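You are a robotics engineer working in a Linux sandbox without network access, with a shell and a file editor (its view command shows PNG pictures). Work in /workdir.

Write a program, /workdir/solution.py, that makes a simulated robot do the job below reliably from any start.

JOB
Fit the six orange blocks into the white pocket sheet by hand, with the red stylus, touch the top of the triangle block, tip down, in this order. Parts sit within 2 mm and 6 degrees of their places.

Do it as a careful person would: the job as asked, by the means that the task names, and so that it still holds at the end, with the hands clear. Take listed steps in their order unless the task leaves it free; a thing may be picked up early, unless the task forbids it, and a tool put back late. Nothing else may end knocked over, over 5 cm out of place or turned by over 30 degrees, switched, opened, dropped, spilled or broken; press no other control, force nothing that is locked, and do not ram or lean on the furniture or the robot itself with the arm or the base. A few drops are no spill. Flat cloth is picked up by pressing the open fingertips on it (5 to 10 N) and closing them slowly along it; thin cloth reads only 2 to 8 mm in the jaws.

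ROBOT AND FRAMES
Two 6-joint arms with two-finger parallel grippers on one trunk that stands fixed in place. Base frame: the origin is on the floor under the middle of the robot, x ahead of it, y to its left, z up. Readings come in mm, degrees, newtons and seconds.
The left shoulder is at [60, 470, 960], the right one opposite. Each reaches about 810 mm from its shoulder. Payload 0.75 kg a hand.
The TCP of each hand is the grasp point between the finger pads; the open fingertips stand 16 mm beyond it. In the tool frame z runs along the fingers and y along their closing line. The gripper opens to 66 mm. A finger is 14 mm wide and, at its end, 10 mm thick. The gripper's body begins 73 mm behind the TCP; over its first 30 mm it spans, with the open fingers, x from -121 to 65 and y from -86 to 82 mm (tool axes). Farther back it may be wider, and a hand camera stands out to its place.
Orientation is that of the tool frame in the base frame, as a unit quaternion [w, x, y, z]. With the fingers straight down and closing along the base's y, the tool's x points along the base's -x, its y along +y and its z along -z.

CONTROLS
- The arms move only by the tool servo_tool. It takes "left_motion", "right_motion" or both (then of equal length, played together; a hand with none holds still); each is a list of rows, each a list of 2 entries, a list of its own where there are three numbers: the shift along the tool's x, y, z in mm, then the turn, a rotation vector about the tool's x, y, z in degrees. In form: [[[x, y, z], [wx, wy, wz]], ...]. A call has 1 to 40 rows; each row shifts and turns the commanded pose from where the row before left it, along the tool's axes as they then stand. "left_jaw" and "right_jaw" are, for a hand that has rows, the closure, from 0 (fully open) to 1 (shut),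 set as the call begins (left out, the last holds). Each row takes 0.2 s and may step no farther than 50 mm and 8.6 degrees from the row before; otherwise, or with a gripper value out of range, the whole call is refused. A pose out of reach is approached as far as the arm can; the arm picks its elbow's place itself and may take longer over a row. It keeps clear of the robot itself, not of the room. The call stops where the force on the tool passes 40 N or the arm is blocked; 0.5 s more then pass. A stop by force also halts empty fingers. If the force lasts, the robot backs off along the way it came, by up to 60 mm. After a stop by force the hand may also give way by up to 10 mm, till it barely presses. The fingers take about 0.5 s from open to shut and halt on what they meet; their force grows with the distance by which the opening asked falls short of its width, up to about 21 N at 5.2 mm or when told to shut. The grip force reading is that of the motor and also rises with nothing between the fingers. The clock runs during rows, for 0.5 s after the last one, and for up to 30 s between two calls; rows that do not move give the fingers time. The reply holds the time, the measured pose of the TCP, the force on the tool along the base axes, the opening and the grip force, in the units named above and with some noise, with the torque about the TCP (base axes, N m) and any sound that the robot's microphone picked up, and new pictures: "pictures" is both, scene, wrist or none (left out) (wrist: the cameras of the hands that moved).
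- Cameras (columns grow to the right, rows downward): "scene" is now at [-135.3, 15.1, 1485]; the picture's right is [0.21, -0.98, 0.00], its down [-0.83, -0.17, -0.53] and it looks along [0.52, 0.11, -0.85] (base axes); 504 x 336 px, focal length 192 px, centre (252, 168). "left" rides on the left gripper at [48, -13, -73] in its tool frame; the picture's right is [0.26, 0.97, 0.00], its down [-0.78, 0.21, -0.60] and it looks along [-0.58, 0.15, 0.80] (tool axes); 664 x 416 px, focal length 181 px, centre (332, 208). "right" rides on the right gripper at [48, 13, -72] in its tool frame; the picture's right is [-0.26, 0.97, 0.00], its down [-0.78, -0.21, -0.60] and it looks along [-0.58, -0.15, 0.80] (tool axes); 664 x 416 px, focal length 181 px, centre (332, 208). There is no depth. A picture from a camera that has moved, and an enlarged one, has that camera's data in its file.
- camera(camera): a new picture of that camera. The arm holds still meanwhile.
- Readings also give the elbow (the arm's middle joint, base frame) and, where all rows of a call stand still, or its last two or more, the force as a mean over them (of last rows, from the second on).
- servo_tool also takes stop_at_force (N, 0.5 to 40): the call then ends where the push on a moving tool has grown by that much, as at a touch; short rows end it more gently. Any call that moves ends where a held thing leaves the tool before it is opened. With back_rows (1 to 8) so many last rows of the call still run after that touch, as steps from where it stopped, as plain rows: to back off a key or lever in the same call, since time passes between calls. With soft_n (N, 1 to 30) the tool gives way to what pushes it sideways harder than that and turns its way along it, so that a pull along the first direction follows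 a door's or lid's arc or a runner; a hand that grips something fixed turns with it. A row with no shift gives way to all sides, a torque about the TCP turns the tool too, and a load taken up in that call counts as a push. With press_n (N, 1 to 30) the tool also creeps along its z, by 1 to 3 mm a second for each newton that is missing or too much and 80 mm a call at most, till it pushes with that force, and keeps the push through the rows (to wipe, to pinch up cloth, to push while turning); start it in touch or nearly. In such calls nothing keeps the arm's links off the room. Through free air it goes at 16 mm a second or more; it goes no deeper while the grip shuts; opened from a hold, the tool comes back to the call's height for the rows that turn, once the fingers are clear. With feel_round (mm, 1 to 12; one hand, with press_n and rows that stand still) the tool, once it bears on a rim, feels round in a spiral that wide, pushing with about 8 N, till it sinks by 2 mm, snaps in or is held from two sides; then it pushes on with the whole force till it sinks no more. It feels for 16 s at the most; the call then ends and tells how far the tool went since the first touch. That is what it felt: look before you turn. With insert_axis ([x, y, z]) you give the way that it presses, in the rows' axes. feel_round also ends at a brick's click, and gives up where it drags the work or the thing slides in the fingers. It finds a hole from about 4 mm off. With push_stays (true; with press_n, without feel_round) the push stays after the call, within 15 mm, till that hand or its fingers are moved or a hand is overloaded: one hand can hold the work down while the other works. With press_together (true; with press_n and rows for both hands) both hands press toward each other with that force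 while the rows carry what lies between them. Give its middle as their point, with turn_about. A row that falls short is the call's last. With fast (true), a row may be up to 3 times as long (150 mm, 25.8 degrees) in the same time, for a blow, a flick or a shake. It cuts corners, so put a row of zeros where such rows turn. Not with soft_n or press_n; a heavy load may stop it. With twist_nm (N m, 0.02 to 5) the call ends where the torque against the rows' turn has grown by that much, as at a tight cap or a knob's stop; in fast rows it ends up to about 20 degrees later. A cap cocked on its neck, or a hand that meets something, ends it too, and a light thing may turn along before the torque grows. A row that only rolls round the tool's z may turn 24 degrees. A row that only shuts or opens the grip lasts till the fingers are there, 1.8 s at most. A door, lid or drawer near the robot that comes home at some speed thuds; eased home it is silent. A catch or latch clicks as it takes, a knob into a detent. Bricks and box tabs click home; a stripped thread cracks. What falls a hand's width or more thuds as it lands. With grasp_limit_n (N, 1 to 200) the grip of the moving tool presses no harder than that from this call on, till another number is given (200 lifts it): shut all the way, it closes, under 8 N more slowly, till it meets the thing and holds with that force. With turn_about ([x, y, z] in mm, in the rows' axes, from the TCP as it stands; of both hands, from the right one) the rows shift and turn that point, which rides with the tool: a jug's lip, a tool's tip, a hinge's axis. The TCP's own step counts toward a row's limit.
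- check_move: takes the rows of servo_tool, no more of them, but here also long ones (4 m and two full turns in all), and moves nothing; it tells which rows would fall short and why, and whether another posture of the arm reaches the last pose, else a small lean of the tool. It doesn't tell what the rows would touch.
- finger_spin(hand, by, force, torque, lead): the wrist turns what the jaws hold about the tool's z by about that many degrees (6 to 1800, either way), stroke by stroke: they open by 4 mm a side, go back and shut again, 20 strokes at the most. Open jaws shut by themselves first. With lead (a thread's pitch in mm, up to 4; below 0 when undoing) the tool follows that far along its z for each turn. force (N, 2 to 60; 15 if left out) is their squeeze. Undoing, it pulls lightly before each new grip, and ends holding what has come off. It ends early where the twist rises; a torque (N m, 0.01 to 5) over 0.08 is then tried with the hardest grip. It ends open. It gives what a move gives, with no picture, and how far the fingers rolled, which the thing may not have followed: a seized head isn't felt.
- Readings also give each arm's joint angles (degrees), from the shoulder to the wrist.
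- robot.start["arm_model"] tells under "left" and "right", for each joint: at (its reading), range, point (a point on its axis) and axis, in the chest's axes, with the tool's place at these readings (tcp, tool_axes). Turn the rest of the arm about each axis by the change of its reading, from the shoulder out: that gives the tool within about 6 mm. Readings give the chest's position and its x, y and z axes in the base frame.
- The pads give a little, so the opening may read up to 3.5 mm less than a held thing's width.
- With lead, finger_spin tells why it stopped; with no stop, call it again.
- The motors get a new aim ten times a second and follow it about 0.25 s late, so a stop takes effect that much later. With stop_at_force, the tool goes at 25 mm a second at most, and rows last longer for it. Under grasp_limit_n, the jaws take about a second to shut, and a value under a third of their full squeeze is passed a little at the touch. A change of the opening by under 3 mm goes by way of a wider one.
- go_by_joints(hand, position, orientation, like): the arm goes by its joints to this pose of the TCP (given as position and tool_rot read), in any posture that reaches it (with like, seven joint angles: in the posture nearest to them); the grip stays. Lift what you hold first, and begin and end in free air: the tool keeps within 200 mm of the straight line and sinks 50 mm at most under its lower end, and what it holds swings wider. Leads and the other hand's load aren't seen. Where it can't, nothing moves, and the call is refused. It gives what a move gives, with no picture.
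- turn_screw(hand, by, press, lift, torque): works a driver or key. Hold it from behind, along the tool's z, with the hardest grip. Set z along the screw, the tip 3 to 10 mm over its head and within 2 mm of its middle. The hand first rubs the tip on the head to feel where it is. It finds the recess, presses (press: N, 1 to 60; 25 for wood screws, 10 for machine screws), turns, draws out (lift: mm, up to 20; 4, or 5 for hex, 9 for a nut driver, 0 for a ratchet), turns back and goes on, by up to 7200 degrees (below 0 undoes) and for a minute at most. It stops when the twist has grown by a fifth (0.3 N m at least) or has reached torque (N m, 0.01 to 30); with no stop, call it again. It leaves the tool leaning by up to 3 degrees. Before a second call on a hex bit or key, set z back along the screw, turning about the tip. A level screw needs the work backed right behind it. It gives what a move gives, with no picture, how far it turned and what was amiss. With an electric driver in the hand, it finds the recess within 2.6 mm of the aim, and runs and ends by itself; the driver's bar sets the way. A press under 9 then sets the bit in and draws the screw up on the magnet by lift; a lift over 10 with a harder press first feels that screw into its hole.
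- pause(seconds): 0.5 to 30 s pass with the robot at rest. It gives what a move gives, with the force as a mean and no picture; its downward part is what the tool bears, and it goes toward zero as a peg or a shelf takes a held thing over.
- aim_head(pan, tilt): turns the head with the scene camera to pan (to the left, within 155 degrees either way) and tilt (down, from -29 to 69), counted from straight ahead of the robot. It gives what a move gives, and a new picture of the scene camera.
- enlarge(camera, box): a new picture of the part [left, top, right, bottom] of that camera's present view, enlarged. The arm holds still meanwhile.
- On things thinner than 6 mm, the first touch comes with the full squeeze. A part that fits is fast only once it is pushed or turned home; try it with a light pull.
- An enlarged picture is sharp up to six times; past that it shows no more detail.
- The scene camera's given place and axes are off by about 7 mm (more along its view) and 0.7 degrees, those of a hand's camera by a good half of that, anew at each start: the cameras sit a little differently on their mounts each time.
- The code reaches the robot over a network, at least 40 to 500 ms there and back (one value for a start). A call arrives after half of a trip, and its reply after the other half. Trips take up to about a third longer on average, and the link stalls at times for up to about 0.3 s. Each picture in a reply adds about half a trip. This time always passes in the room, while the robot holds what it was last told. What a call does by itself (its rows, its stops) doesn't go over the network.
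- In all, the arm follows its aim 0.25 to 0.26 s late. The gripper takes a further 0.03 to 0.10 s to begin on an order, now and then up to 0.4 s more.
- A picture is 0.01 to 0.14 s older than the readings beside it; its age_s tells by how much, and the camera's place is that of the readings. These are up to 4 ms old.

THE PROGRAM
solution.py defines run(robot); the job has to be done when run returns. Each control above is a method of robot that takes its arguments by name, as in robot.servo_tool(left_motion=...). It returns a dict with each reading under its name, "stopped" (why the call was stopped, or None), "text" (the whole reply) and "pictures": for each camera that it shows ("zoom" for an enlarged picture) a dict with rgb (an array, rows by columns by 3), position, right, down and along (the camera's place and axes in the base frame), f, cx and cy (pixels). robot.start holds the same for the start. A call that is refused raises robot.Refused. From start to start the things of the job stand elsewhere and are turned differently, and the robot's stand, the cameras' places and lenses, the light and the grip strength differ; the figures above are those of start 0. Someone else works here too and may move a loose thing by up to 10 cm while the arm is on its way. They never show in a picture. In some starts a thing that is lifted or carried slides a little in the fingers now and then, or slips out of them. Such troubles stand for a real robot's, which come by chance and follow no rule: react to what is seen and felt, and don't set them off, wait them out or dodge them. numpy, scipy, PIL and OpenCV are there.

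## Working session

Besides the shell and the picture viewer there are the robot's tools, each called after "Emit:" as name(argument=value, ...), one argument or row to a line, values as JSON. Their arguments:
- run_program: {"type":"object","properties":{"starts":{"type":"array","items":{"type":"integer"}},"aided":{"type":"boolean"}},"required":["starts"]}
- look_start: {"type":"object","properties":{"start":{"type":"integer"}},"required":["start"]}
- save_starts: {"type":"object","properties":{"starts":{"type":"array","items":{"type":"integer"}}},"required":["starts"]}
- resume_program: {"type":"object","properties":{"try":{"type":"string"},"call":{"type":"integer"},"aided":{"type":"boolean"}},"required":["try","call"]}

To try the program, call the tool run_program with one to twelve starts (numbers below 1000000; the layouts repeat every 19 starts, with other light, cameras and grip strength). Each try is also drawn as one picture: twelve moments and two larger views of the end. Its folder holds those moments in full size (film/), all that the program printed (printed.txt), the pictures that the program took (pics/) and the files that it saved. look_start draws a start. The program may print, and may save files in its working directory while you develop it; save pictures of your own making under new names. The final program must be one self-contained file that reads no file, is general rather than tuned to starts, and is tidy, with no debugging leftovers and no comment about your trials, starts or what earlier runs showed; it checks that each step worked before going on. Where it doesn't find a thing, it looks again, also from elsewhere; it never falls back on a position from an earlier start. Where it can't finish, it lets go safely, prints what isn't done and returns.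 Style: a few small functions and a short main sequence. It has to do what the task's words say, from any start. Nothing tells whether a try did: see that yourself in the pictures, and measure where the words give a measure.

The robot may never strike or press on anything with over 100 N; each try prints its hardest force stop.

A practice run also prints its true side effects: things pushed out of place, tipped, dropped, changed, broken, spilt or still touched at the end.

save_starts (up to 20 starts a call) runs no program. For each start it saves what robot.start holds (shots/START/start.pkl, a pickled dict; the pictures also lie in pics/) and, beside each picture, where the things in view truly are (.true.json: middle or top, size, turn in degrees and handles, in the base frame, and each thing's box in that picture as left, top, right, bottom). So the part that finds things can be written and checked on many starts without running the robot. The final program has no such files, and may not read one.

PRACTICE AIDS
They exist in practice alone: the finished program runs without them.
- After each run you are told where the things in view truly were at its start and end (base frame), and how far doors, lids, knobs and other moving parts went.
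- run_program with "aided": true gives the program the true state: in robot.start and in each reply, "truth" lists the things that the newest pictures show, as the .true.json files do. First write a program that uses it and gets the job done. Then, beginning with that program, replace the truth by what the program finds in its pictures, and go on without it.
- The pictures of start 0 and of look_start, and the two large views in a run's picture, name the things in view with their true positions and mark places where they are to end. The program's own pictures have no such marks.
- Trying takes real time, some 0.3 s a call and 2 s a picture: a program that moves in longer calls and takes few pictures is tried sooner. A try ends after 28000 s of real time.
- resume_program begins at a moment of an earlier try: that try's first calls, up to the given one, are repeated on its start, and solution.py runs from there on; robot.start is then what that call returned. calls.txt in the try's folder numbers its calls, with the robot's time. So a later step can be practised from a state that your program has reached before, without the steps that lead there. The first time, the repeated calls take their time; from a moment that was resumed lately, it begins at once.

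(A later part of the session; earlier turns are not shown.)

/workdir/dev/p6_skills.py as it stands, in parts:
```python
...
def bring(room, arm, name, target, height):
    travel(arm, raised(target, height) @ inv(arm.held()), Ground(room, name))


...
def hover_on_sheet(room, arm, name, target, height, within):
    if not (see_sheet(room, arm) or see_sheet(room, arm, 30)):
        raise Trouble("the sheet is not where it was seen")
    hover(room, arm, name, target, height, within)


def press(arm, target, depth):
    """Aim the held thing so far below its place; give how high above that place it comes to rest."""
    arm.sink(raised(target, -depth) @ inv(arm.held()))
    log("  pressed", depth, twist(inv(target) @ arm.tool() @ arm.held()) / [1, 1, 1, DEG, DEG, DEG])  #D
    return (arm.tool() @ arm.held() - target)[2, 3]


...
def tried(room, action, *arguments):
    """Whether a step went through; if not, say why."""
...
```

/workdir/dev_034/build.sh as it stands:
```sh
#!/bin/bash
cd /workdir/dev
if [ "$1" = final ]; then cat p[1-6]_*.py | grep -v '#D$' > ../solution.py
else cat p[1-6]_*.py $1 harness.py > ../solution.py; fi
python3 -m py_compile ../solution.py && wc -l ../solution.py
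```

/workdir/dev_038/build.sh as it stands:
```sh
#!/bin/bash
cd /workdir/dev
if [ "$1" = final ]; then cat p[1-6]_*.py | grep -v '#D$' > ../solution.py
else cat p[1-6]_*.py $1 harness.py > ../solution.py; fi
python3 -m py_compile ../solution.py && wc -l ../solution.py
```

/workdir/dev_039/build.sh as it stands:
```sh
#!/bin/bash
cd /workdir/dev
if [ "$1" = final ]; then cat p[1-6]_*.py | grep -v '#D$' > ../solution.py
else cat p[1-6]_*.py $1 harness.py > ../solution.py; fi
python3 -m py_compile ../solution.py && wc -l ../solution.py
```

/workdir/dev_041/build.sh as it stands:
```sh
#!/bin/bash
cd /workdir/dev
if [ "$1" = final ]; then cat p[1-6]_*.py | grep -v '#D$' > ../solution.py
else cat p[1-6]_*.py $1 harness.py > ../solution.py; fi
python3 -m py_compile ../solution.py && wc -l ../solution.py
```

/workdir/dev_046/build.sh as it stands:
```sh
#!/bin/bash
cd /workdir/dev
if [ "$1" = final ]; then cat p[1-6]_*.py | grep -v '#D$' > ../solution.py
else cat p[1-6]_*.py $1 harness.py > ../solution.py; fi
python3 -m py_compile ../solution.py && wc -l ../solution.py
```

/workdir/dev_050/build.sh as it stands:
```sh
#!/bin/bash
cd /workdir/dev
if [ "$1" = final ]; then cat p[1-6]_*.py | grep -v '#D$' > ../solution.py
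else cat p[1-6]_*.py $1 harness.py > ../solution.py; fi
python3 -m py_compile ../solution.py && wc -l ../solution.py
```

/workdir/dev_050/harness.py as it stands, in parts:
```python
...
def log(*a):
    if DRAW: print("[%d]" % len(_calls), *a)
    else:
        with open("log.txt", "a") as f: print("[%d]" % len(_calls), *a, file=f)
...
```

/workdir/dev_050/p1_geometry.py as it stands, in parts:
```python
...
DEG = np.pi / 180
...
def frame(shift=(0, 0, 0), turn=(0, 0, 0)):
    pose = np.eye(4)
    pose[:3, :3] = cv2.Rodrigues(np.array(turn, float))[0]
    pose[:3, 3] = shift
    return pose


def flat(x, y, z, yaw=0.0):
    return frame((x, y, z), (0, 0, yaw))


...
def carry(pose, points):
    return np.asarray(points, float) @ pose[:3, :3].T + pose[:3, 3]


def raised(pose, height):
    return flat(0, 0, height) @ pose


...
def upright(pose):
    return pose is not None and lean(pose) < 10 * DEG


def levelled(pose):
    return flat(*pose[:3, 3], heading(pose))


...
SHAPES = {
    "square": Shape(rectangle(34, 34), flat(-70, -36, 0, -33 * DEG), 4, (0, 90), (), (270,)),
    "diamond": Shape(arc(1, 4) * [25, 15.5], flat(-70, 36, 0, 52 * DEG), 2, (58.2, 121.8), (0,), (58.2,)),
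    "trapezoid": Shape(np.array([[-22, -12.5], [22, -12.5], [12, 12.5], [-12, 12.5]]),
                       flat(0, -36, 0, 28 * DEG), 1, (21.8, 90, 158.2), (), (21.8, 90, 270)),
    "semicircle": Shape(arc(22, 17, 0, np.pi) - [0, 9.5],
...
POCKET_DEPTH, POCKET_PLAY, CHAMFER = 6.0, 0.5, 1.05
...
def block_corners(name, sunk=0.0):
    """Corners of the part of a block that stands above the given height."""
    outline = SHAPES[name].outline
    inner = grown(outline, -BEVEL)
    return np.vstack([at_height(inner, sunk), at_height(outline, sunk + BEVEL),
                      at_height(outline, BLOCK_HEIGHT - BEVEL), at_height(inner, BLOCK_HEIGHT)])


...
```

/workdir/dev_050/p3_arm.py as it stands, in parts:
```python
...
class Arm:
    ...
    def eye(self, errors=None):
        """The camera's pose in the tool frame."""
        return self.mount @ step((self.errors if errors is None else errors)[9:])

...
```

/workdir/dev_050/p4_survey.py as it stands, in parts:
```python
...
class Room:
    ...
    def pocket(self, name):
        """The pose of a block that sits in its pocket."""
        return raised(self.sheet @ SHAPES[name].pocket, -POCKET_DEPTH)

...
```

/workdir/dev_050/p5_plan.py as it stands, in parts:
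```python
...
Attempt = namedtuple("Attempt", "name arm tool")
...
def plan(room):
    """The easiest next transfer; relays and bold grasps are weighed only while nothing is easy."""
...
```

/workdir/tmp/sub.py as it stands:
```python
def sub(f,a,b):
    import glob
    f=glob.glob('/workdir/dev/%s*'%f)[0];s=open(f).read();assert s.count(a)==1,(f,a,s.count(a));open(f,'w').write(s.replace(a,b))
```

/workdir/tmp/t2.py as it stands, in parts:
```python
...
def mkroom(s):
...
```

```bash
cd /workdir/tmp; python3 - <<'E'
from sub import sub
sub('p4','''        """Whether a loose block seems to stand on a side, or still lies where it has been tried."""
        tools = [attempt.tool for attempt in self.attempts if attempt.name == name]
        return name in self.tipped or any(norm((tool - self.loose[name])[:2, 3]) < 25 for tool in tools)
''','''        """Whether a loose block seems to stand on a side, or lies on its pocket or where it was tried."""
        places = [self.pocket(name)] + [attempt.tool for attempt in self.attempts if attempt.name == name]
        return name in self.tipped or any(norm((place - self.loose[name])[:2, 3]) < 25 for place in places)
''')
sub('p4','''                    self.loose[name] = levelled(pose)
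''','''                    self.loose[name] = levelled(pose) if upright(pose) else pose
''')
E
cd /workdir; dev/build.sh; cat > tmp/k20.py <<'E'
from t2 import *
seed=int(sys.argv[1]);rng=np.random.default_rng(seed);bad=0;n=0
for it in range(int(sys.argv[2])):
    s=rng.integers(19);room=mkroom(s);name=rng.choice(list(SHAPES))
    for o in SHAPES:
        if o!=name:room.seated.add(o);del room.loose[o]
    a=rng.uniform(0,2*np.pi);ln=rng.uniform(10,19)*DEG
    pose=room.pocket(name)@flat(*rng.normal(0,1.2,2),0,rng.normal(0,4)*DEG)@frame(turn=(ln*np.cos(a),ln*np.sin(a),0))
    low=carry(pose,block_corners(name))[:,2].min()
    pose=raised(pose,room.pocket(name)[2,3]-low+rng.uniform(0,1.5))
    room.loose[name]=pose;room.attempts=[Attempt(name,None,np.eye(4))]
    out=[]
    for lv in (0,1):
        room.loose[name]=levelled(pose) if lv else pose
        try:
            p=plan(room);out.append('%s%d%s(%.0f)'%(p.grasp.arm.side[0],round(np.arccos(-p.grasp.pose[2,2])/DEG),'>'*p.relayed,p.cost));break
        except Trouble:out.append('STUCK')
    print(s,name,'lean %.0f z %.1f'%(ln/DEG,pose[2,3]-756),out,flush=True)
E
cd tmp; (timeout 500 python3 k20.py 1 60 > k20a.txt &  timeout 500 python3 k20.py 2 60 > k20b.txt; wait); cat k20a.txt k20b.txt | wc -l; grep -h STUCK k20a.txt k20b.txt; head -30 k20a.txt
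```

```text
1566 ../solution.py
120
8 semicircle lean 11 z 4.2 ['l0(1)']
4 trapezoid lean 10 z 3.8 ['l0(0)']
2 diamond lean 11 z 3.9 ['l8(1)']
1 diamond lean 19 z 5.2 ['l16(2)']
13 square lean 15 z 5.8 ['l8(1)']
14 triangle lean 15 z 5.2 ['l8(1)']
4 semicircle lean 18 z 6.5 ['r8(1)']
10 pentagon lean 17 z 6.0 ['l0(0)']
4 triangle lean 18 z 7.7 ['l0(0)']
4 pentagon lean 13 z 5.5 ['l0(0)']
17 square lean 18 z 6.6 ['l0(0)']
8 triangle lean 18 z 7.2 ['l8(1)']
16 pentagon lean 17 z 6.9 ['l0(0)']
14 diamond lean 10 z 3.5 ['l8(1)']
14 trapezoid lean 16 z 6.4 ['l0(0)']
5 trapezoid lean 12 z 3.1 ['l0(0)']
17 diamond lean 16 z 7.7 ['l0(0)']
10 trapezoid lean 18 z 5.4 ['l8(1)']
2 square lean 13 z 5.9 ['l0(0)']
16 pentagon lean 17 z 5.7 ['l0(1)']
10 square lean 12 z 4.1 ['l0(0)']
17 pentagon lean 11 z 5.2 ['l0(0)']
15 square lean 12 z 4.2 ['l0(0)']
18 triangle lean 16 z 5.8 ['l8(2)']
18 diamond lean 17 z 4.8 ['l8(2)']
13 semicircle lean 14 z 3.4 ['l8(13)']
13 diamond lean 10 z 3.3 ['l0(0)']
4 pentagon lean 13 z 4.8 ['l0(0)']
18 trapezoid lean 12 z 5.8 ['l0(0)']
5 triangle lean 15 z 4.9 ['l0(0)']
```

```bash
cd /workdir/tmp; sed -i 's/rng.uniform(0,1.5))/rng.uniform(-2.5,0))/; s/name=rng.choice(list(SHAPES))/name=rng.choice(list(SHAPES)+["semicircle"]*4)/' k20.py; (timeout 500 python3 k20.py 3 60 > k20a.txt &  timeout 500 python3 k20.py 4 60 > k20b.txt; wait); cat k20a.txt k20b.txt | wc -l; grep -h STUCK k20a.txt k20b.txt; grep -h semi k20a.txt | head -30; sed -n 277,420p ../runs/051_start4/log.txt | grep "PLAN\|TROUBLE\|see \|gripped\|held\|survey" | cut -c1-150
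```

```text
120
3 semicircle lean 13 z 0.6 ['l8(6)']
1 semicircle lean 13 z 3.5 ['l0(1)']
11 semicircle lean 17 z 4.4 ['r16>(12)']
0 semicircle lean 14 z 5.2 ['l0(1)']
12 semicircle lean 11 z 0.5 ['l16(14)']
18 semicircle lean 17 z 1.4 ['l16(23)']
10 semicircle lean 12 z 3.1 ['l0(1)']
12 semicircle lean 16 z 1.7 ['l16(16)']
0 semicircle lean 14 z 2.8 ['l16(3)']
13 semicircle lean 18 z 2.8 ['l8(13)']
15 semicircle lean 19 z 4.4 ['l8(1)']
10 semicircle lean 17 z 2.2 ['l16(5)']
18 semicircle lean 16 z 2.4 ['l32(22)']
9 semicircle lean 16 z 2.3 ['r16>(18)']
1 semicircle lean 17 z 1.3 ['l8(18)']
2 semicircle lean 15 z 5.6 ['r16(6)']
3 semicircle lean 12 z 4.3 ['l0(1)']
8 semicircle lean 12 z 0.1 ['l8(13)']
7 semicircle lean 11 z 2.1 ['l0(1)']
13 semicircle lean 17 z 3.2 ['l0(14)']
13 semicircle lean 14 z 4.0 ['l0(1)']
0 semicircle lean 11 z 4.1 ['l0(1)']
3 semicircle lean 11 z 2.5 ['l8(1)']
11 semicircle lean 19 z 3.7 ['l8(7)']
12 semicircle lean 12 z 2.1 ['l8(1)']
1 semicircle lean 11 z 0.1 ['l8(6)']
1 semicircle lean 16 z 5.1 ['l0(1)']
11 semicircle lean 13 z 2.7 ['l8(4)']
14 semicircle lean 13 z 1.0 ['r8(19)']
[237] PLAN semicircle right cost 3.5 tilt 8 [390.65  34.41 761.89]  lean 0
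[240]   see semicircle 0.53 [ 0.37 -0.13  4.35] [-0.08  0.01  0.72]
[240] TROUBLE the semicircle block is not where it was seen
[250] survey: sheet [355.13 104.66 767.89] -90.39 seated ['pentagon', 'trapezoid'] loose ['diamond', 'semicircle', 'square', 'triangle']
[257] PLAN semicircle left cost 3.7 tilt 0 [390.65  34.41 761.89]  lean 0
[260]   see semicircle 0.86 [ 0.04 -1.29  1.82] [-13.55  -0.08   1.04]
[260] TROUBLE the left arm does not reach there
[270] survey: sheet [355.13 104.66 767.89] -90.40 seated ['pentagon', 'trapezoid'] loose ['diamond', 'semicircle', 'square', 'triangle']
[277] PLAN semicircle left cost 4.1 tilt 0 [390.65  34.41 761.89]  lean 0
[280]   see semicircle 0.61 [ 1.83 -1.71  4.96] [-1.29 10.91 -1.11]
[282]   see semicircle 0.97 [-3.37  2.02 -3.06] [-15.69  -8.5   -0.03]
[282] TROUBLE the left arm does not reach there
[292] survey: sheet [355.13 104.66 767.89] -90.40 seated ['pentagon', 'trapezoid'] loose ['diamond', 'semicircle', 'square', 'triangle']
[300] PLAN semicircle right cost 4.5 tilt 24 [390.65  34.41 761.89]  lean 0
[303]   see semicircle 0.54 [-0.95 -0.54  4.36] [-2.69 -1.77  0.79]
[303] TROUBLE the semicircle block is not where it was seen
[313] survey: sheet [355.13 104.66 767.89] -90.40 seated ['pentagon', 'trapezoid'] loose ['diamond', 'semicircle', 'square', 'triangle']
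[320] PLAN triangle right cost 5.1 tilt 16 [391.13 104.41 761.89]  lean 0
[323]   see triangle 0.96 [-1.18  1.55 -2.21] [-0.02 -0.11  0.56]
[325]   see triangle 0.93 [-0.25 -0.28 -0.04] [ 0.01 -0.21 -0.01]
[328]   gripped gap 33.7 of 35.3 [-1.14  1.31 -0.56]
[329]   held triangle 1.00 gap 33.7 [ 0.45 -0.    0.4   0.06 -0.22 -0.49]
[334]   held triangle 0.96 gap 33.9 [-1.31 -2.38 -0.9   2.6  -2.15 -1.05]
[338]   held triangle 1.00 gap 33.9 [ 0.06  0.03  0.02 -0.02  0.03  0.07]
[347]   held triangle 1.00 gap 33.9 [-0.03 -0.02  0.    0.   -0.02 -0.09]
```

```bash
cd /workdir; cat > dev/t_perch.py <<'E'

# practice only: each block is first let go off-centre on the rim of its pocket
_insert, _perched = insert, set()
_rng = np.random.default_rng(5)
def insert(room, arm, name, target):
    if name in _perched:
        return _insert(room, arm, name, target)
    _perched.add(name)
    a = _rng.uniform(0, 2 * np.pi) if name != "semicircle" else _rng.choice([-1, 1]) * np.pi / 2
    off = target @ flat(3.2 * np.cos(a), 3.2 * np.sin(a), 0)
    log("PERCH", name, a / DEG)
    bring(room, arm, name, off, 28)
    hover_on_sheet(room, arm, name, off, POCKET_DEPTH + 6, 3)
    hover_on_sheet(room, arm, name, off, POCKET_DEPTH + 3.5, 1.0)
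    press(arm, off, -4.5)
E
dev/build.sh t_perch.py
```

```text
1581 ../solution.py
```

Emit:
run_program(
  starts=[4,7,12,17],
)

```text
start 4: the program ran to its end; ended at 732 s after 451 calls; force stops 0; side effects: none; picture: runs/052_start4/film.png
truly, at the start (base frame, mm): square block middle [428.0, -189.0, 759.0], turned 106.0 degrees; triangle block middle [333.0, -313.0, 759.0], turned -33.0 degrees; semicircle block middle [228.0, -117.0, 759.0], turned -88.0 degrees; pentagon block middle [371.0, -103.0, 763.0], turned 97.0 degrees; diamond block middle [295.0, -145.0, 763.0], turned -6.0 degrees; trapezoid block middle [365.0, -209.0, 763.0], turned -104.0 degrees; red stylus middle [466.0, -119.0, 808.0], turned -92.0 degrees; pocket sheet middle [355.0, 95.0, 756.0], turned -90.0 degrees; carrying handle middle [519.0, 65.0, 789.0], turned to -0.0 degrees (shut 0.0, open 90.0); right latch lever middle [521.0, -95.0, 822.0], turned to -0.0 degrees (shut 0.0, open 110.0); block tray middle [330.0, -145.0, 754.0], turned -90.0 degrees; stylus stand middle [466.0, -119.0, 772.0], turned -92.0 degrees; left latch lever middle [521.0, 225.0, 822.0], turned to -0.0 degrees (shut 0.0, open 110.0); left latch loop middle [521.0, 225.0, 809.0], turned to 0.0 degrees (shut 0.0, open 170.0); stop button rim middle [589.0, -196.0, 854.0], turned to -0.0 degrees (shut 0.0, open 50.0); emergency stop button middle [589.0, -196.0, 854.0], slid to -0.0 (shut 0.0, open 4.0)
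truly, at the end (base frame, mm): square block middle [320.0, 165.0, 765.0], turned 147.0 degrees; triangle block middle [387.0, 99.0, 765.0], turned 54.0 degrees; semicircle block middle [394.0, 24.0, 765.0], turned -128.0 degrees; pentagon block middle [318.0, 26.0, 765.0], turned 73.0 degrees; diamond block middle [392.0, 165.0, 765.0], turned 143.0 degrees; trapezoid block middle [320.0, 95.0, 765.0], turned -62.0 degrees; red stylus middle [465.0, -119.0, 808.0], turned -86.0 degrees; save key middle [586.0, -471.0, 776.0], slid to -0.0 (shut 0.0, open 3.0); left latch lever middle [521.0, 225.0, 822.0], turned to -0.0 degrees (shut 0.0, open 110.0); calibrate key middle [586.0, -437.0, 776.0], slid to -0.0 (shut 0.0, open 3.0); touch pointer middle [535.0, -625.0, 755.0], turned -90.0 degrees; vision keypad middle [600.0, -420.0, 762.0], turned -90.0 degrees; memory stick middle [594.0, -523.0, 754.0], turned -82.0 degrees; keypad cord middle [582.0, -300.0, 760.0]; block tray middle [330.0, -145.0, 754.0], turned -90.0 degrees; stop button rim middle [589.0, -196.0, 854.0], turned to -0.0 degrees (shut 0.0, open 50.0)
truly, parts that move: carrying handle turns from 0 (shut) to 90 (open) degrees: -0 at the start, -0 to -0 on the way, -0 at the end; right latch lever turns from 0 (shut) to 110 (open) degrees: -0 at the start, -0 to -0 on the way, -0 at the end; left latch lever turns from 0 (shut) to 110 (open) degrees: -0 at the start, -0 to -0 on the way, -0 at the end; left latch loop turns from 0 (shut) to 170 (open) degrees: 0 at the start, 0 to 0 on the way, 0 at the end; stop button rim turns from 0 (shut) to 50 (open) degrees: -0 at the start, -0 to -0 on the way, -0 at the end; emergency stop button slides from 0 (shut) to 4 (open) mm: -0 at the start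, -0 to -0 on the way, -0 at the end; power switch turns from -12 (shut) to 12 (open) degrees: 12 at the start, 12 to 12 on the way, 12 at the end; capture key slides from 0 (shut) to 3 (open) mm: -0 at the start, -0 to -0 on the way, -0 at the end
Trouble: the pentagon block is not where it was seen
Done.
real time 968 s, calls 451, pictures 193

start 7: the program ran to its end; ended at 569 s after 376 calls; force stops 0; side effects: none; picture: runs/052_start7/film.png
truly, at the start (base frame, mm): square block middle [415.0, -45.0, 763.0], turned -84.0 degrees; triangle block middle [273.0, -14.0, 759.0], turned 29.0 degrees; semicircle block middle [346.0, 19.0, 763.0], turned -78.0 degrees; pentagon block middle [417.0, 19.0, 763.0], turned -95.0 degrees; diamond block middle [345.0, -45.0, 763.0], turned -6.0 degrees; trapezoid block middle [403.0, -213.0, 759.0], turned -138.0 degrees; red stylus middle [524.0, -29.0, 808.0], turned -90.0 degrees; block tray middle [380.0, -45.0, 754.0], turned -90.0 degrees; power switch middle [573.0, -73.0, 805.0], turned to 12.0 degrees (shut -12.0, open 12.0); pocket sheet middle [405.0, 195.0, 756.0], turned -90.0 degrees; stop button rim middle [639.0, -96.0, 854.0], turned to -0.0 degrees (shut 0.0, open 50.0); emergency stop button middle [639.0, -96.0, 854.0], slid to -0.0 (shut 0.0, open 4.0); stylus stand middle [524.0, -29.0, 772.0], turned -90.0 degrees; right latch lever middle [571.0, 5.0, 822.0], turned to -0.0 degrees (shut 0.0, open 110.0); keypad cord middle [632.0, -200.0, 760.0]; capture key middle [636.0, -269.0, 776.0], slid to -0.0 (shut 0.0, open 3.0)
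truly, at the end (base frame, mm): square block middle [366.0, 263.0, 765.0], turned 57.0 degrees; triangle block middle [434.0, 197.0, 765.0], turned 54.0 degrees; semicircle block middle [440.0, 122.0, 765.0], turned -128.0 degrees; pentagon block middle [368.0, 123.0, 765.0], turned -70.0 degrees; diamond block middle [438.0, 263.0, 765.0], turned -38.0 degrees; trapezoid block middle [366.0, 193.0, 765.0], turned -62.0 degrees; red stylus middle [522.0, -27.0, 808.0], turned -92.0 degrees; left latch lever middle [571.0, 325.0, 822.0], turned to -0.0 degrees (shut 0.0, open 110.0); touch pointer middle [585.0, -525.0, 755.0], turned -90.0 degrees; pocket sheet middle [403.0, 193.0, 756.0], turned -90.0 degrees; memory stick middle [644.0, -423.0, 754.0], turned -82.0 degrees
truly, parts that move: power switch turns from -12 (shut) to 12 (open) degrees: 12 at the start, 12 to 12 on the way, 12 at the end; stop button rim turns from 0 (shut) to 50 (open) degrees: -0 at the start, -0 to -0 on the way, -0 at the end; emergency stop button slides from 0 (shut) to 4 (open) mm: -0 at the start, -0 to -0 on the way, -0 at the end; right latch lever turns from 0 (shut) to 110 (open) degrees: -0 at the start, -0 to -0 on the way, -0 at the end; capture key slides from 0 (shut) to 3 (open) mm: -0 at the start, -0 to -0 on the way, -0 at the end; left latch lever turns from 0 (shut) to 110 (open) degrees: -0 at the start, -0 to -0 on the way, -0 at the end; left latch loop turns from 0 (shut) to 170 (open) degrees: 0 at the start, 0 to 0 on the way, 0 at the end; save key slides from 0 (shut) to 3 (open) mm: -0 at the start, -0 to -0 on the way, -0 at the end
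Done.
real time 769 s, calls 376, pictures 155

start 12: the program ran to its end; ended at 492 s after 326 calls; force stops 0; side effects: none; picture: runs/052_start12/film.png
truly, at the start (base frame, mm): square block middle [465.0, -45.0, 763.0], turned -84.0 degrees; triangle block middle [325.0, -140.0, 759.0], turned 9.0 degrees; semicircle block middle [412.0, 12.0, 763.0], turned 83.0 degrees; pentagon block middle [467.0, 19.0, 763.0], turned -95.0 degrees; diamond block middle [333.0, -26.0, 759.0], turned 38.0 degrees; trapezoid block middle [463.0, -165.0, 759.0], turned 39.0 degrees; red stylus middle [562.0, 12.0, 808.0], turned -96.0 degrees; block tray middle [430.0, -45.0, 754.0], turned -90.0 degrees; stylus stand middle [562.0, 12.0, 772.0], turned -96.0 degrees; power switch middle [623.0, -73.0, 805.0], turned to 12.0 degrees (shut -12.0, open 12.0); right latch lever middle [621.0, 5.0, 822.0], turned to -0.0 degrees (shut 0.0, open 110.0); right latch loop middle [621.0, 5.0, 809.0], turned to 0.0 degrees (shut 0.0, open 170.0); stop button rim middle [689.0, -96.0, 854.0], turned to -0.0 degrees (shut 0.0, open 50.0); emergency stop button middle [689.0, -96.0, 854.0], slid to -0.0 (shut 0.0, open 4.0); pocket sheet middle [455.0, 195.0, 756.0], turned -90.0 degrees; keypad cord middle [682.0, -200.0, 760.0]
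truly, at the end (base frame, mm): square block middle [419.0, 265.0, 765.0], turned 57.0 degrees; triangle block middle [487.0, 199.0, 765.0], turned 54.0 degrees; semicircle block middle [492.0, 124.0, 765.0], turned -128.0 degrees; pentagon block middle [421.0, 126.0, 765.0], turned -70.0 degrees; diamond block middle [491.0, 265.0, 765.0], turned -38.0 degrees; trapezoid block middle [419.0, 195.0, 765.0], turned -62.0 degrees; red stylus middle [563.0, 12.0, 808.0], turned -96.0 degrees; left latch lever middle [621.0, 325.0, 822.0], turned to -0.0 degrees (shut 0.0, open 110.0); left latch loop middle [621.0, 325.0, 809.0], turned to 0.0 degrees (shut 0.0, open 170.0); pocket sheet middle [455.0, 195.0, 756.0], turned -90.0 degrees; touch pointer middle [635.0, -525.0, 755.0], turned -90.0 degrees
truly, parts that move: power switch turns from -12 (shut) to 12 (open) degrees: 12 at the start, 12 to 12 on the way, 12 at the end; right latch lever turns from 0 (shut) to 110 (open) degrees: -0 at the start, -0 to -0 on the way, -0 at the end; right latch loop turns from 0 (shut) to 170 (open) degrees: 0 at the start, 0 to 0 on the way, 0 at the end; stop button rim turns from 0 (shut) to 50 (open) degrees: -0 at the start, -0 to -0 on the way, -0 at the end; emergency stop button slides from 0 (shut) to 4 (open) mm: -0 at the start, -0 to -0 on the way, -0 at the end; left latch lever turns from 0 (shut) to 110 (open) degrees: -0 at the start, -0 to -0 on the way, -0 at the end; carrying handle turns from 0 (shut) to 90 (open) degrees: -0 at the start, -0 to -0 on the way, -0 at the end; left latch loop turns from 0 (shut) to 170 (open) degrees: 0 at the start, 0 to 0 on the way, 0 at the end
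Done.
real time 665 s, calls 326, pictures 138

start 17: the program ran to its end; ended at 869 s after 484 calls; force stops 0; side effects: none; picture: runs/052_start17/film.png
truly, at the start (base frame, mm): square block middle [515.0, -95.0, 763.0], turned -84.0 degrees; triangle block middle [496.0, -256.0, 759.0], turned -47.0 degrees; semicircle block middle [380.0, -83.0, 759.0], turned -88.0 degrees; pentagon block middle [517.0, -31.0, 763.0], turned -95.0 degrees; diamond block middle [466.0, -99.0, 763.0], turned -96.0 degrees; trapezoid block middle [624.0, -142.0, 759.0], turned -146.0 degrees; red stylus middle [598.0, -77.0, 808.0], turned -94.0 degrees; block tray middle [480.0, -95.0, 754.0], turned -90.0 degrees; pocket sheet middle [505.0, 145.0, 756.0], turned -90.0 degrees; stylus stand middle [599.0, -77.0, 772.0], turned -94.0 degrees; power switch middle [673.0, -123.0, 805.0], turned to 12.0 degrees (shut -12.0, open 12.0); right latch lever middle [671.0, -45.0, 822.0], turned to -0.0 degrees (shut 0.0, open 110.0)
truly, at the end (base frame, mm): square block middle [469.0, 215.0, 765.0], turned 57.0 degrees; triangle block middle [546.0, 148.0, 765.0], turned -66.0 degrees; semicircle block middle [542.0, 74.0, 765.0], turned -128.0 degrees; pentagon block middle [471.0, 76.0, 765.0], turned -70.0 degrees; diamond block middle [540.0, 216.0, 765.0], turned -38.0 degrees; trapezoid block middle [469.0, 145.0, 765.0], turned -62.0 degrees; red stylus middle [599.0, -75.0, 808.0], turned -94.0 degrees
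truly, parts that move: power switch turns from -12 (shut) to 12 (open) degrees: 12 at the start, 12 to 12 on the way, 12 at the end; right latch lever turns from 0 (shut) to 110 (open) degrees: -0 at the start, -0 to -0 on the way, -0 at the end; right latch loop turns from 0 (shut) to 170 (open) degrees: 0 at the start, 0 to 0 on the way, 0 at the end; left latch lever turns from 0 (shut) to 110 (open) degrees: -0 at the start, -0 to -0 on the way, -0 at the end; carrying handle turns from 0 (shut) to 90 (open) degrees: -0 at the start, -0 to -0 on the way, -0 at the end; stop button rim turns from 0 (shut) to 50 (open) degrees: -0 at the start, -0 to -0 on the way, -0 at the end; left latch loop turns from 0 (shut) to 170 (open) degrees: 0 at the start, 0 to 0 on the way, 0 at the end; emergency stop button slides from 0 (shut) to 4 (open) mm: -0 at the start, -0 to -0 on the way, -0 at the end
Trouble: the fingers did not close as planned
Done.
real time 1090 s, calls 484, pictures 204
```

```bash
cd /workdir; for s in 4 7 12 17; do echo "== $s"; grep "PLAN\|TROUBLE\|PERCH\|LOOKOUT" runs/052_start$s/log.txt | cut -c1-60 | awk '{printf "%s %s %s | ", $1,$2,substr($3,1,4)} END{print ""}'; grep -E "lean ([5-9]|[1-9][0-9])\.[0-9]" runs/052_start$s/log.txt | cut -c1-110; done
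```

```text
== 4
[34] PLAN pent | [37] TROUBLE the | [47] PLAN pent | [56] PERCH pent | [76] LOOKOUT [317 | [83] PLAN pent | [113] PLAN trap | [122] PERCH trap | [147] LOOKOUT [315 | [154] PLAN trap | [183] PLAN tria | [192] PERCH tria | [214] PLAN squa | [240] PLAN squa | [249] PERCH squa | [268] LOOKOUT [314 | [275] PLAN squa | [301] PLAN diam | [325] PLAN diam | [335] PERCH diam | [355] LOOKOUT [383 | [362] PLAN diam | [388] PLAN semi | [398] PERCH semi | [415] PLAN styl | 
[9]   square 0.88 [ 426.42 -177.91  754.87] yaw 14.0 lean 5.6  next 0.36
[33]   square 0.88 [ 426.21 -177.96  755.12] yaw 13.6 lean 6.2  next 0.36
[46]   square 0.88 [ 426.37 -178.    754.92] yaw 13.7 lean 6.1  next 0.36
[75]   square 0.88 [ 426.27 -178.1   755.04] yaw 13.4 lean 6.7  next 0.36
[112]   square 0.87 [ 426.46 -178.14  754.82] yaw 13.4 lean 6.5  next 0.37
[146]   square 0.87 [ 426.21 -178.    755.11] yaw 13.6 lean 6.4  next 0.36
[146]   trapezoid 0.77 [315.55 103.45 767.2 ] yaw -60.1 lean 8.5  next 0.59
[152]   trapezoid 0.99 [316.77 102.05 762.87] yaw -61.3 lean 14.0  next 0
[182]   square 0.88 [ 426.23 -178.    755.07] yaw 13.7 lean 6.3  next 0.36
[213]   square 0.87 [ 426.39 -178.06  754.89] yaw 13.7 lean 6.3  next 0.34
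[239]   square 0.95 [275.55  70.73 766.83] yaw 72.1 lean 10.2  next 0.39
[273]   square 0.95 [313.9  177.19 764.36] yaw 56.9 lean 12.9  next 0
[324]   diamond 1.00 [277.92  69.13 767.49] yaw 50.3 lean 6.9  next 0.34
[354]   diamond 0.97 [383.85 175.95 766.39] yaw 142.2 lean 14.5  next 0.4
[360]   diamond 0.88 [385.33 175.15 763.46] yaw 141.7 lean 15.3  next 0
== 7
[32] PLAN pent | [41] PERCH pent | [59] PLAN tria | [69] PERCH tria | [90] PLAN semi | [99] PERCH semi | [118] PLAN diam | [130] PERCH diam | [150] LOOKOUT [433 | [157] PLAN diam | [184] PLAN squa | [193] PERCH squa | [212] LOOKOUT [365 | [219] PLAN squa | [247] PLAN trap | [271] PLAN trap | [280] PERCH trap | [299] LOOKOUT [367 | [306] PLAN trap | [339] PLAN styl | 
[149]   diamond 0.92 [433.7  265.64 753.16] yaw 141.9 lean 16.4  next 0.58
[155]   diamond 0.99 [434.71 265.34 751.04] yaw 140.6 lean 16.2  next 0
[211]   square 0.84 [365.07 265.36 753.39] yaw 56.6 lean 10.3  next 0.32
[217]   square 0.99 [366.7  265.83 750.76] yaw 57.3 lean 11.8  next 0
[298]   trapezoid 0.79 [367.79 199.74 754.84] yaw -59.8 lean 13.2  next 0
[304]   trapezoid 0.81 [367.73 199.16 751.17] yaw -61.2 lean 9.6  next 0
== 12
[32] PLAN diam | [41] PERCH diam | [60] LOOKOUT [483 | [67] PLAN diam | [94] PLAN semi | [103] PERCH semi | [121] PLAN pent | [130] PERCH pent | [148] PLAN tria | [159] PERCH tria | [177] PLAN squa | [186] PERCH squa | [205] LOOKOUT [405 | [212] PLAN squa | [238] PLAN trap | [261] PLAN trap | [271] PERCH trap | [288] PLAN styl | 
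[8]   diamond 0.99 [328.91 -27.45 752.18] yaw 37.6 lean 5.9  next 0.53
[31]   diamond 0.99 [328.85 -27.48 752.2 ] yaw 37.5 lean 5.7  next 0.54
[204]   square 0.75 [405.95 266.23 763.08] yaw 57.7 lean 12.6  next 0.31
[210]   square 0.94 [407.67 266.54 760.2 ] yaw 57.2 lean 12.5  next 0
== 17
[34] PLAN pent | [44] PERCH pent | [68] LOOKOUT [471 | [75] PLAN pent | [103] PLAN tria | [128] PLAN tria | [137] PERCH tria | [156] PLAN diam | [181] PLAN diam | [190] PERCH diam | [209] PLAN squa | [233] PLAN squa | [242] PERCH squa | [262] LOOKOUT [465 | [269] PLAN squa | [296] PLAN trap | [322] PLAN trap | [331] PERCH trap | [350] LOOKOUT [468 | [357] PLAN trap | [383] PLAN semi | [392] TROUBLE the | [400] PLAN semi | [424] PLAN semi | [434] PERCH semi | [450] PLAN styl | 
[9]   semicircle 1.00 [379.66 -87.51 755.11] yaw -88.0 lean 7.7  next 0.64
[33]   semicircle 1.00 [379.7  -87.53 755.1 ] yaw -88.1 lean 7.8  next 0.65
[67]   semicircle 1.00 [379.69 -87.52 755.1 ] yaw -88.0 lean 7.8  next 0.65
[102]   semicircle 1.00 [379.68 -87.54 755.08] yaw -88.0 lean 7.8  next 0.64
[127]   semicircle 1.00 [379.78 -88.2  755.03] yaw -89.6 lean 8.3  next 0.64
[155]   semicircle 1.00 [379.67 -87.54 755.09] yaw -88.1 lean 7.7  next 0.64
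[180]   semicircle 1.00 [379.66 -87.49 755.09] yaw -87.9 lean 7.6  next 0.64
[208]   semicircle 1.00 [379.69 -87.56 755.09] yaw -88.1 lean 7.7  next 0.65
[232]   semicircle 1.00 [379.61 -87.53 755.09] yaw -88.0 lean 7.4  next 0.65
[261]   semicircle 1.00 [379.66 -87.58 755.07] yaw -88.1 lean 7.5  next 0.61
[261]   square 0.87 [465.51 205.18 765.86] yaw 56.1 lean 13.9  next 0.39
[267]   square 0.88 [467.31 205.42 763.39] yaw 57.2 lean 11.5  next 0
[295]   semicircle 1.00 [379.65 -87.49 755.08] yaw -87.9 lean 7.5  next 0.61
[321]   semicircle 1.00 [379.69 -87.49 755.09] yaw -87.9 lean 7.8  next 0.64
[349]   semicircle 1.00 [379.63 -87.57 755.07] yaw -88.0 lean 7.5  next 0.62
[355]   trapezoid 0.86 [470.27 137.28 764.31] yaw -62.5 lean 9.9  next 0
[382]   semicircle 1.00 [379.65 -87.55 755.08] yaw -88.0 lean 7.5  next 0
```

```bash
cd /workdir; awk -F'[][]' '$2>=214 && $2<=252' runs/052_start4/log.txt | grep -v "sits\|calib" | cut -c1-150; awk -F'[][]' '$2>=34 && $2<=50' runs/052_start4/log.txt | grep "pent\|TROU" | cut -c1-150;  awk -F'[][]' '$2>=383 && $2<=410' runs/052_start17/log.txt | grep -v "sits\|calib" | cut -c1-150
```

```text
[214]   stylus 0.92 [ 464.71 -107.93  763.59] [-0.  0.  1.]
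[214] survey: sheet [354.15 105.36 767.9 ] -89.85 seated ['pentagon', 'trapezoid', 'triangle'] loose ['diamond', 'semicircle', 'square']
[214]   from [ 426.39 -178.06  754.89] [0. 0. 1.] [-0.  0. 25.]
[214] PLAN square right cost 4.6 tilt 0 [276.24  70.16 767.9 ] relay lean 0
[217]   see square 0.99 [ 0.77 -0.41 -1.67] [-0.07 -0.07  2.27]
[218]    settle 1.86 0.99 [-0.01  0.12 -0.48  0.08  0.31 -0.28]
[219]   see square 1.00 [-0.32 -0.1   0.28] [ 0.04 -0.03  0.06]
[220]    settle 0.51 0.19 [ 0.04  0.16 -0.27 -0.2   0.26  0.36]
[221]   sunk [-1.27 -1.26 -2.15]
[222]    settle 0.13 1.09 [ 0.07 -0.23  0.18 -0.17 -0.11  0.22]
[222]   sunk [ 0.17 -0.03 -1.09]
[223]   gripped gap 32.8 of 34.0 [ 0.88 -0.28 -1.16]
[224]   held square 0.85 gap 32.8 [ 1.07 -0.55  0.31  0.03 -0.04 -0.68]
[228]   held square 0.93 gap 32.7 [-0.23 -0.02  0.18 -0.07 -0.01 -0.19]
[229]    settle 2.50 3.24 [ 0.09 -0.01 -0.63 -0.02  0.27 -0.06]
[230]    settle 0.73 0.06 [-0.    0.08 -0.17 -0.08  0.03  0.36]
[231]   pressed 3 [ 0.05  0.86 -0.77  0.09  0.03 -0.28]
[237] sheet share 0.96
[237]   tray 1.17 [ 328.08 -134.08  755.9 ]
[238]     stance square 0.49 flat 0.27
[239]     stance square 0.46 flat 0.95
[239]     stance square 0.24 flat 0.29
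[239]   diamond 0.99 [ 293.57 -134.38  760.36] yaw 174.2 lean 0.0  next 0.4
[239]   semicircle 0.97 [ 226.76 -106.71  754.43] yaw -86.7 lean 0.1  next 0.34
[239]   square 0.95 [275.55  70.73 766.83] yaw 72.1 lean 10.2  next 0.39
[240]   stylus 0.92 [ 464.65 -107.93  763.63] [-0.  0.  1.]
[240] survey: sheet [354.15 105.37 767.9 ] -89.85 seated ['pentagon', 'trapezoid', 'triangle'] loose ['diamond', 'semicircle', 'square']
[240]   from [275.55  70.73 766.83] [ 0.14 -0.11  0.98] [-0.  0. 25.]
[240] PLAN square left cost 0.3 tilt 0 [317.97 175.27 761.9 ]  lean 0
[243]   see square 0.93 [-0.24  0.43  0.07] [-10.04   3.19  -2.15]
[244]    settle 2.17 0.19 [-0.19  0.21 -0.36 -0.17  0.42  0.16]
[245]   see square 0.93 [-0.13  0.01  0.27] [ 0.   -0.04  0.01]
[246]    settle 1.31 1.16 [-0.04 -0.05 -0.17 -0.04  0.06 -0.38]
[247]   sunk [-0.38  0.79 -1.27]
[248]   gripped gap 33.0 of 34.0 [-0.55  0.29 -1.25]
[249]   held square 0.88 gap 33.0 [0.15 0.2  0.42 0.02 0.01 0.39]
[249] PERCH square 102.88849683173098
[34] survey: sheet [353.12 105.22 767.9 ] -89.87 seated [] loose ['diamond', 'pentagon', 'semicircle', 'square', 'trapezoid', 'triangle']
[34] PLAN pentagon right cost 0.2 tilt 0 [317.28  35.14 761.9 ]  lean 0
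[37]   see pentagon 0.00 [-4.31 17.31 12.  ] [0. 0. 8.]
[37] TROUBLE the pentagon block is not where it was seen
[44]     stance pentagon 0.32 flat 0.33
[44]     stance pentagon 0.40 flat 0.42
[45]     stance pentagon 0.38 flat 0.28
[45]     stance pentagon 0.26 flat 0.33
[46]     stance pentagon 0.28 flat 0.27
[46]   pentagon 1.00 [304.87 -67.09 759.95] yaw 22.6 lean 0.0  next 0.44
[47] survey: sheet [353.12 105.22 767.9 ] -89.87 seated [] loose ['diamond', 'pentagon', 'semicircle', 'square', 'trapezoid', 'triangle']
[47] PLAN pentagon right cost 0.1 tilt 0 [317.28  35.14 761.9 ]  lean 0
[50]   see pentagon 1.00 [-1.49  1.39 -1.58] [-0.06 -0.09  0.02]
[383]   stylus 0.93 [597.74 -81.08 763.36] [0. 0. 1.]
[383] survey: sheet [504.58 140.64 767.47] -89.95 seated ['diamond', 'pentagon', 'square', 'trapezoid', 'triangle'] loose ['semicircle']
[383]   from [379.65 -87.55 755.08] [0. 0. 1.] [ -1.03 -13.74  26.46]
[383] PLAN semicircle left cost 18.8 tilt 24 [540.64  70.67 761.47]  lean 0
[386]   see semicircle 0.97 [-2.67 -0.38 -1.37] [ 0.02  0.01 -0.21]
[387]    settle 2.22 1.85 [ 0.02  0.24 -0.73  0.19  0.16 -0.05]
[388]   see semicircle 0.87 [-0.11  0.08  0.36] [-0.03  0.06  0.03]
[389]    settle 0.54 0.10 [ 0.15  0.3  -0.69 -0.46  0.48  0.62]
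[390]   sunk [-1.15  2.82 -4.01]
[391]    settle 1.03 0.12 [-0.05  0.01  0.13  0.46 -0.25 -0.5 ]
[391]   sunk [-0.81  0.12  0.17]
[392]   gripped gap 0.0 of 43.6 [ 0.09 -0.27 -0.06]
[392] TROUBLE the fingers did not close as planned
[398] sheet share 1.00
[398]   tray 1.34 [ 502.14 -101.18  755.47]
[399]   semicircle 0.91 [408.87 -99.06 754.62] yaw -59.0 lean 0.0  next 0
[400]   stylus 0.92 [598.12 -81.04 763.45] [0. 0. 1.]
[400] survey: sheet [504.58 140.64 767.47] -89.95 seated ['diamond', 'pentagon', 'square', 'trapezoid', 'triangle'] loose ['semicircle']
[400]   from [408.87 -99.06 754.62] [0. 0. 1.] [ 0.21 -7.35 20.5 ]
[400] PLAN semicircle right cost 25.4 tilt 0 [462.71 -69.71 759.47] relay lean 0
[403]   see semicircle 0.91 [-2.15  2.07 -0.51] [ 0.1  -0.02 -0.62]
[404]    settle 2.35 2.48 [-0.04 -0.17 -0.22 -0.07 -0.05 -0.14]
[405]   see semicircle 0.90 [-0.12 -0.16  0.45] [ 0.1  -0.08 -0.05]
[406]    settle 0.40 0.04 [ 0.02  0.1  -0.18 -0.01  0.33 -0.08]
[407]   sunk [0.44 0.72 1.56]
[408]   gripped gap 42.6 of 43.6 [-0.16  0.02  1.27]
[409]   held semicircle 0.98 gap 42.6 [-0.02 -0.62  0.05 -0.01  0.01 -0.06]
```

```bash
cd /workdir; cat runs/0[2-5]*/log.txt | grep -E "^\[[0-9]+\]   (square|diamond|trapezoid|semicircle|pentagon|triangle) [01]\.[0-9]+ \[" | grep -v TIPPED | sed -E 's/.*lean ([0-9.]+).*/\1/' | awk '{b=int($1/2)*2; h[b]++} END{for(k in h) print k, h[k]}' | sort -n; grep -E "lean (1[0-9]|2[0-9]|9)\.[0-9]" runs/0[2-4]*/log.txt | grep -v "TIPPED\|PLAN" | cut -c6-125 | awk '{k=$1; sub(/:.*/,"",k); k=k $2; if(!(k in s)){s[k]=1; print}}'
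```

```text
0 4155
2 229
4 164
6 201
8 71
10 9
12 12
14 5
16 43
18 17
22 1
30 2
027_start1/log.txt:[142]   pentagon 0.94 [422.79 114.03 760.59] yaw -0.1 lean 14.7 next 0.55
027_start12/log.txt:[80]   pentagon 0.88 [442.24  63.14 752.19] yaw 60.5 lean 11.6 next 0.48
027_start7/log.txt:[447]   trapezoid 0.99 [367.22  79.62 742.51] yaw -49.3 lean 16.9 next 0.24
027_start8/log.txt:[89]   pentagon 0.79 [261.54 174.5  777.03] yaw 0.7 lean 16.0 next 0.57
030_start27/log.txt:[138]   diamond 0.87 [338.61 310.44 775.29] yaw 141.9 lean 14.5 next 0.51
030_start3/log.txt:[237]   square 0.76 [376.5  215.38 756.14] yaw 54.7 lean 12.4 next 0.32
038_start47/log.txt:[290]   trapezoid 0.84 [455.88 -95.2  745.35] yaw -146.2 lean 18.2 next 0
039_start16/log.txt:[374]   trapezoid 0.85 [321.8  195.99 755.53] yaw -60.6 lean 13.4  next 0
045_start93/log.txt:[8]   square 0.82 [469.41 213.44 756.04] yaw 57.2 lean 13.7  next 0.28
046_start12/log.txt:[169]   pentagon 0.99 [420.41  63.31 751.09] yaw 35.5 lean 17.8  next 0.4
047_start10/log.txt:[273]   semicircle 0.89 [331.37 322.36 754.29] yaw 110.3 lean 10.1  next 0.57
049_start1/log.txt:[168]   square 0.92 [442.03 -44.49 753.42] yaw -4.5 lean 17.1  next 0.4
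```

```bash
cd /workdir/tmp; python3 - <<'E'
from sub import sub
sub('p4','''        """Whether a loose block seems to stand on a side, or lies on its pocket or where it was tried."""
        places = [self.pocket(name)] + [attempt.tool for attempt in self.attempts if attempt.name == name]
        return name in self.tipped or any(norm((place - self.loose[name])[:2, 3]) < 25 for place in places)
''','''        """Whether a loose block seems not to lie flat, or lies on its pocket or where it was tried."""
        pose = self.loose[name]
        places = [self.pocket(name)] + [attempt.tool for attempt in self.attempts if attempt.name == name]
        return (name in self.tipped or not upright(pose)
                or any(norm((place - pose)[:2, 3]) < 25 for place in places))
''')
E
cd /workdir; dev/build.sh; cp -r dev dev_052; cd tmp; (python3 t2.py $(seq 0 9) > t2a.txt & python3 t2.py $(seq 10 18) > t2b.txt; wait); cat t2a.txt t2b.txt
```

```text
1568 ../solution.py
0 sx 455 min 382 sem:l0(1) pen:l8(1) dia:l8(1) tri:l24(5) tra:r0>(5) tra:l0(1) squ:r8>(8) squ:l0(0) sty:l32(1) 13s
1 sx 455 min 322 dia:l0(0) sem:l0(1) pen:l16(2) tri:r0>(5) tri:l8(1) tra:r8>(6) tra:l0(1) squ:r8>(6) squ:l0(0) sty:l48(2) 14s
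2 sx 455 min 324 pen:r8(1) tra:r24(5) sem:r24(5) tri:r8>(6) tri:l0(0) dia:r8>(6) dia:l0(0) squ:r8>(6) squ:l0(1) sty:r40(1) 17s
3 sx 405 min 274 pen:r16(2) dia:l16(5) sem:r24(5) tri:r0>(5) tri:l8(1) squ:r0>(5) squ:l8(1) tra:r8>(6) tra:l8(1) sty:l36(1) 21s
4 sx 355 min 228 pen:r0(0) tra:r8(2) tri:r24(5) dia:l24(6) squ:r0>(5) squ:l0(0) sem:r8(14) sty:r32(1) 21s
5 sx 455 min 364 sem:l0(1) pen:l16(2) dia:l16(3) tri:r0>(5) tri:l0(1) squ:r0>(5) squ:l8(1) tra:r16>(8) tra:l8(1) sty:l44(2) 17s
6 sx 455 min 338 sem:l8(1) pen:l16(3) tri:r0>(5) tri:l8(1) squ:r0>(5) squ:l8(1) tra:r0>(5) tra:l8(2) dia:r8>(6) dia:l8(2) sty:r52(4) 22s
7 sx 405 min 273 pen:l0(0) tri:l0(0) sem:l0(1) dia:l8(1) squ:l16(3) tra:r0>(5) tra:l0(0) sty:l32(1) 12s
8 sx 305 min 249 pen:l0(0) squ:l0(0) sem:l0(0) dia:l0(1) tra:r0>(5) tra:l0(0) tri:r0>(5) tri:l0(0) sty:l28(1) 15s
9 sx 455 min 340 pen:l16(3) sem:l8(3) tri:r0>(5) tri:l8(1) squ:r0>(6) squ:l8(1) dia:r8>(8) dia:l8(1) tra:r40>(9) tra:l0(0) sty:l44(1) 21s
10 sx 355 min 253 pen:l0(0) sem:l0(0) dia:l16(2) squ:l16(3) tri:r0>(5) tri:l0(0) tra:r0>(5) tra:l0(0) sty:l36(1) 17s
11 sx 455 min 329 sem:l0(1) pen:l16(3) dia:l24(5) tri:r0>(5) tri:l8(1) tra:r0>(5) tra:l8(1) squ:r0>(6) squ:l8(1) sty:l44(2) 17s
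12 sx 455 min 325 dia:l0(1) pen:l8(1) sem:l0(1) tri:l24(5) squ:l24(5) tra:r8>(6) tra:l0(0) sty:l32(1) 13s
13 sx 355 min 240 pen:r8(1) dia:l8(1) squ:l16(3) tra:r24(5) tri:r8>(5) tri:l0(0) sem:l0(13) sty:r36(1) 20s
14 sx 455 min 332 pen:r0(0) tri:r24(5) tra:r8>(5) tra:l0(0) squ:r8>(5) squ:l0(0) sem:r16(7) dia:r16>(11) dia:l0(0) sty:r28(1) 25s
15 sx 455 min 320 sem:l0(1) dia:l8(1) pen:l8(1) tri:r0>(5) tri:l0(1) squ:r8>(6) squ:l0(0) tra:r8>(6) tra:l0(1) sty:l40(1) 13s
16 sx 355 min 222 pen:l0(0) dia:l0(0) sem:l16(3) squ:l16(5) tra:r0>(5) tra:l0(0) tri:r8>(5) tri:l0(0) sty:l36(1) 16s
17 sx 505 min 380 pen:l24(6) tri:r0>(7) tri:l16(2) squ:r8>(8) squ:l16(5) dia:r0>(7) dia:l16(2) tra:r24>(12) tra:l24(5) sem:l24(17) sty:l60(10) 35s
18 sx 505 min 439 pen:r16(3) dia:r16>(7) dia:l0(0) tra:r16>(8) tra:l0(1) squ:r16>(8) squ:l0(0) sem:r32(9) tri:r16>(9) tri:l8(2) sty:r48(3) 23s
```

```bash
cd /workdir; dev/build.sh final; awk 'length>110{print FILENAME": "FNR": "length}' solution.py; grep -n "log(\|draw(\|#D\|open(\|pickle\|truth" solution.py; python3 -m pyflakes solution.py 2>&1 | head; grep -n "#" solution.py | cut -c1-140; cp solution.py tmp/final_b.py
```

```text
1493 ../solution.py
282:        self.light = 130 * np.log(grey + 60)
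python3.13: No module named pyflakes
22:# ---------------------------------------------------------------- geometry
133:# ---------------------------------------------------------------- the things
135:# A block: its outline, its pocket in the sheet, its symmetry, the lines (in degrees) to grip it along
136:# (those that meet a flat side, and less firm ones between corners), and the sides that it can stand on.
155:# The stylus and its stand both have their origin at the stylus's tip.
158:# The stylus as it lies, in a level frame on the ground below its middle.
160:# The case behind the sheet, the knobs on it and the gear beside it: outline and height.
163:# The plate that the arms stand on: outline and top, in the base frame.
166:# In the tool frame: the middle of the fingertips as they are seen, and of the pads' ends, which grip.
204:# ---------------------------------------------------------------- vision
205:# A model maps a thing's pose in the camera to points on its edges and the edges' directions.
206:# Edges run counter-clockwise round what is darker (or, for coloured things, round the colour).
373:# A fit: the share of the model's edges that were met, its pose in the camera, and the covariance.
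454:# ---------------------------------------------------------------- the arms
455:# Joints: shoulder turn, upper arm's lean, elbow's bend, forearm roll, wrist bend, wrist roll.
461:# Deviations of the errors in an arm's readings: joints, shoulder, and the camera's mount.
665:# ---------------------------------------------------------------- the room
883:# ---------------------------------------------------------------- planning
885:# The gripper's rail, camera, bracket and wrist, as points in the tool frame.
893:# How high a block may stand that is on its side, or that is not made out.
895:# A block that stands on a side is set down leaning on one edge by so many degrees, to fall flat.
897:# A hand that is tilted farther than this from the vertical does not see the sheet under it.
899:# How many degrees the hand is tilted and turned askew, and how much higher than usual it grips.
903:# The stages of planning: the leans, whether by a relay, and the cost that is low enough to stop at.
906:# A grasp: the tool's pose in the thing's frame, the thing's width in the jaws, and a cost.
908:# A transfer: take the thing with this grasp and opening, and bring it to this pose.
909:# If it is relayed, the thing only waits there for another grasp.
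911:# An attempt that was made at a thing: with which arm, and the tool's pose at the grasp.
1136:# ---------------------------------------------------------------- moving and looking
1278:# ---------------------------------------------------------------- handling
1367:    # Unless it slid, its place in the fingers tells best where it stood.
1456:# ---------------------------------------------------------------- the job
```

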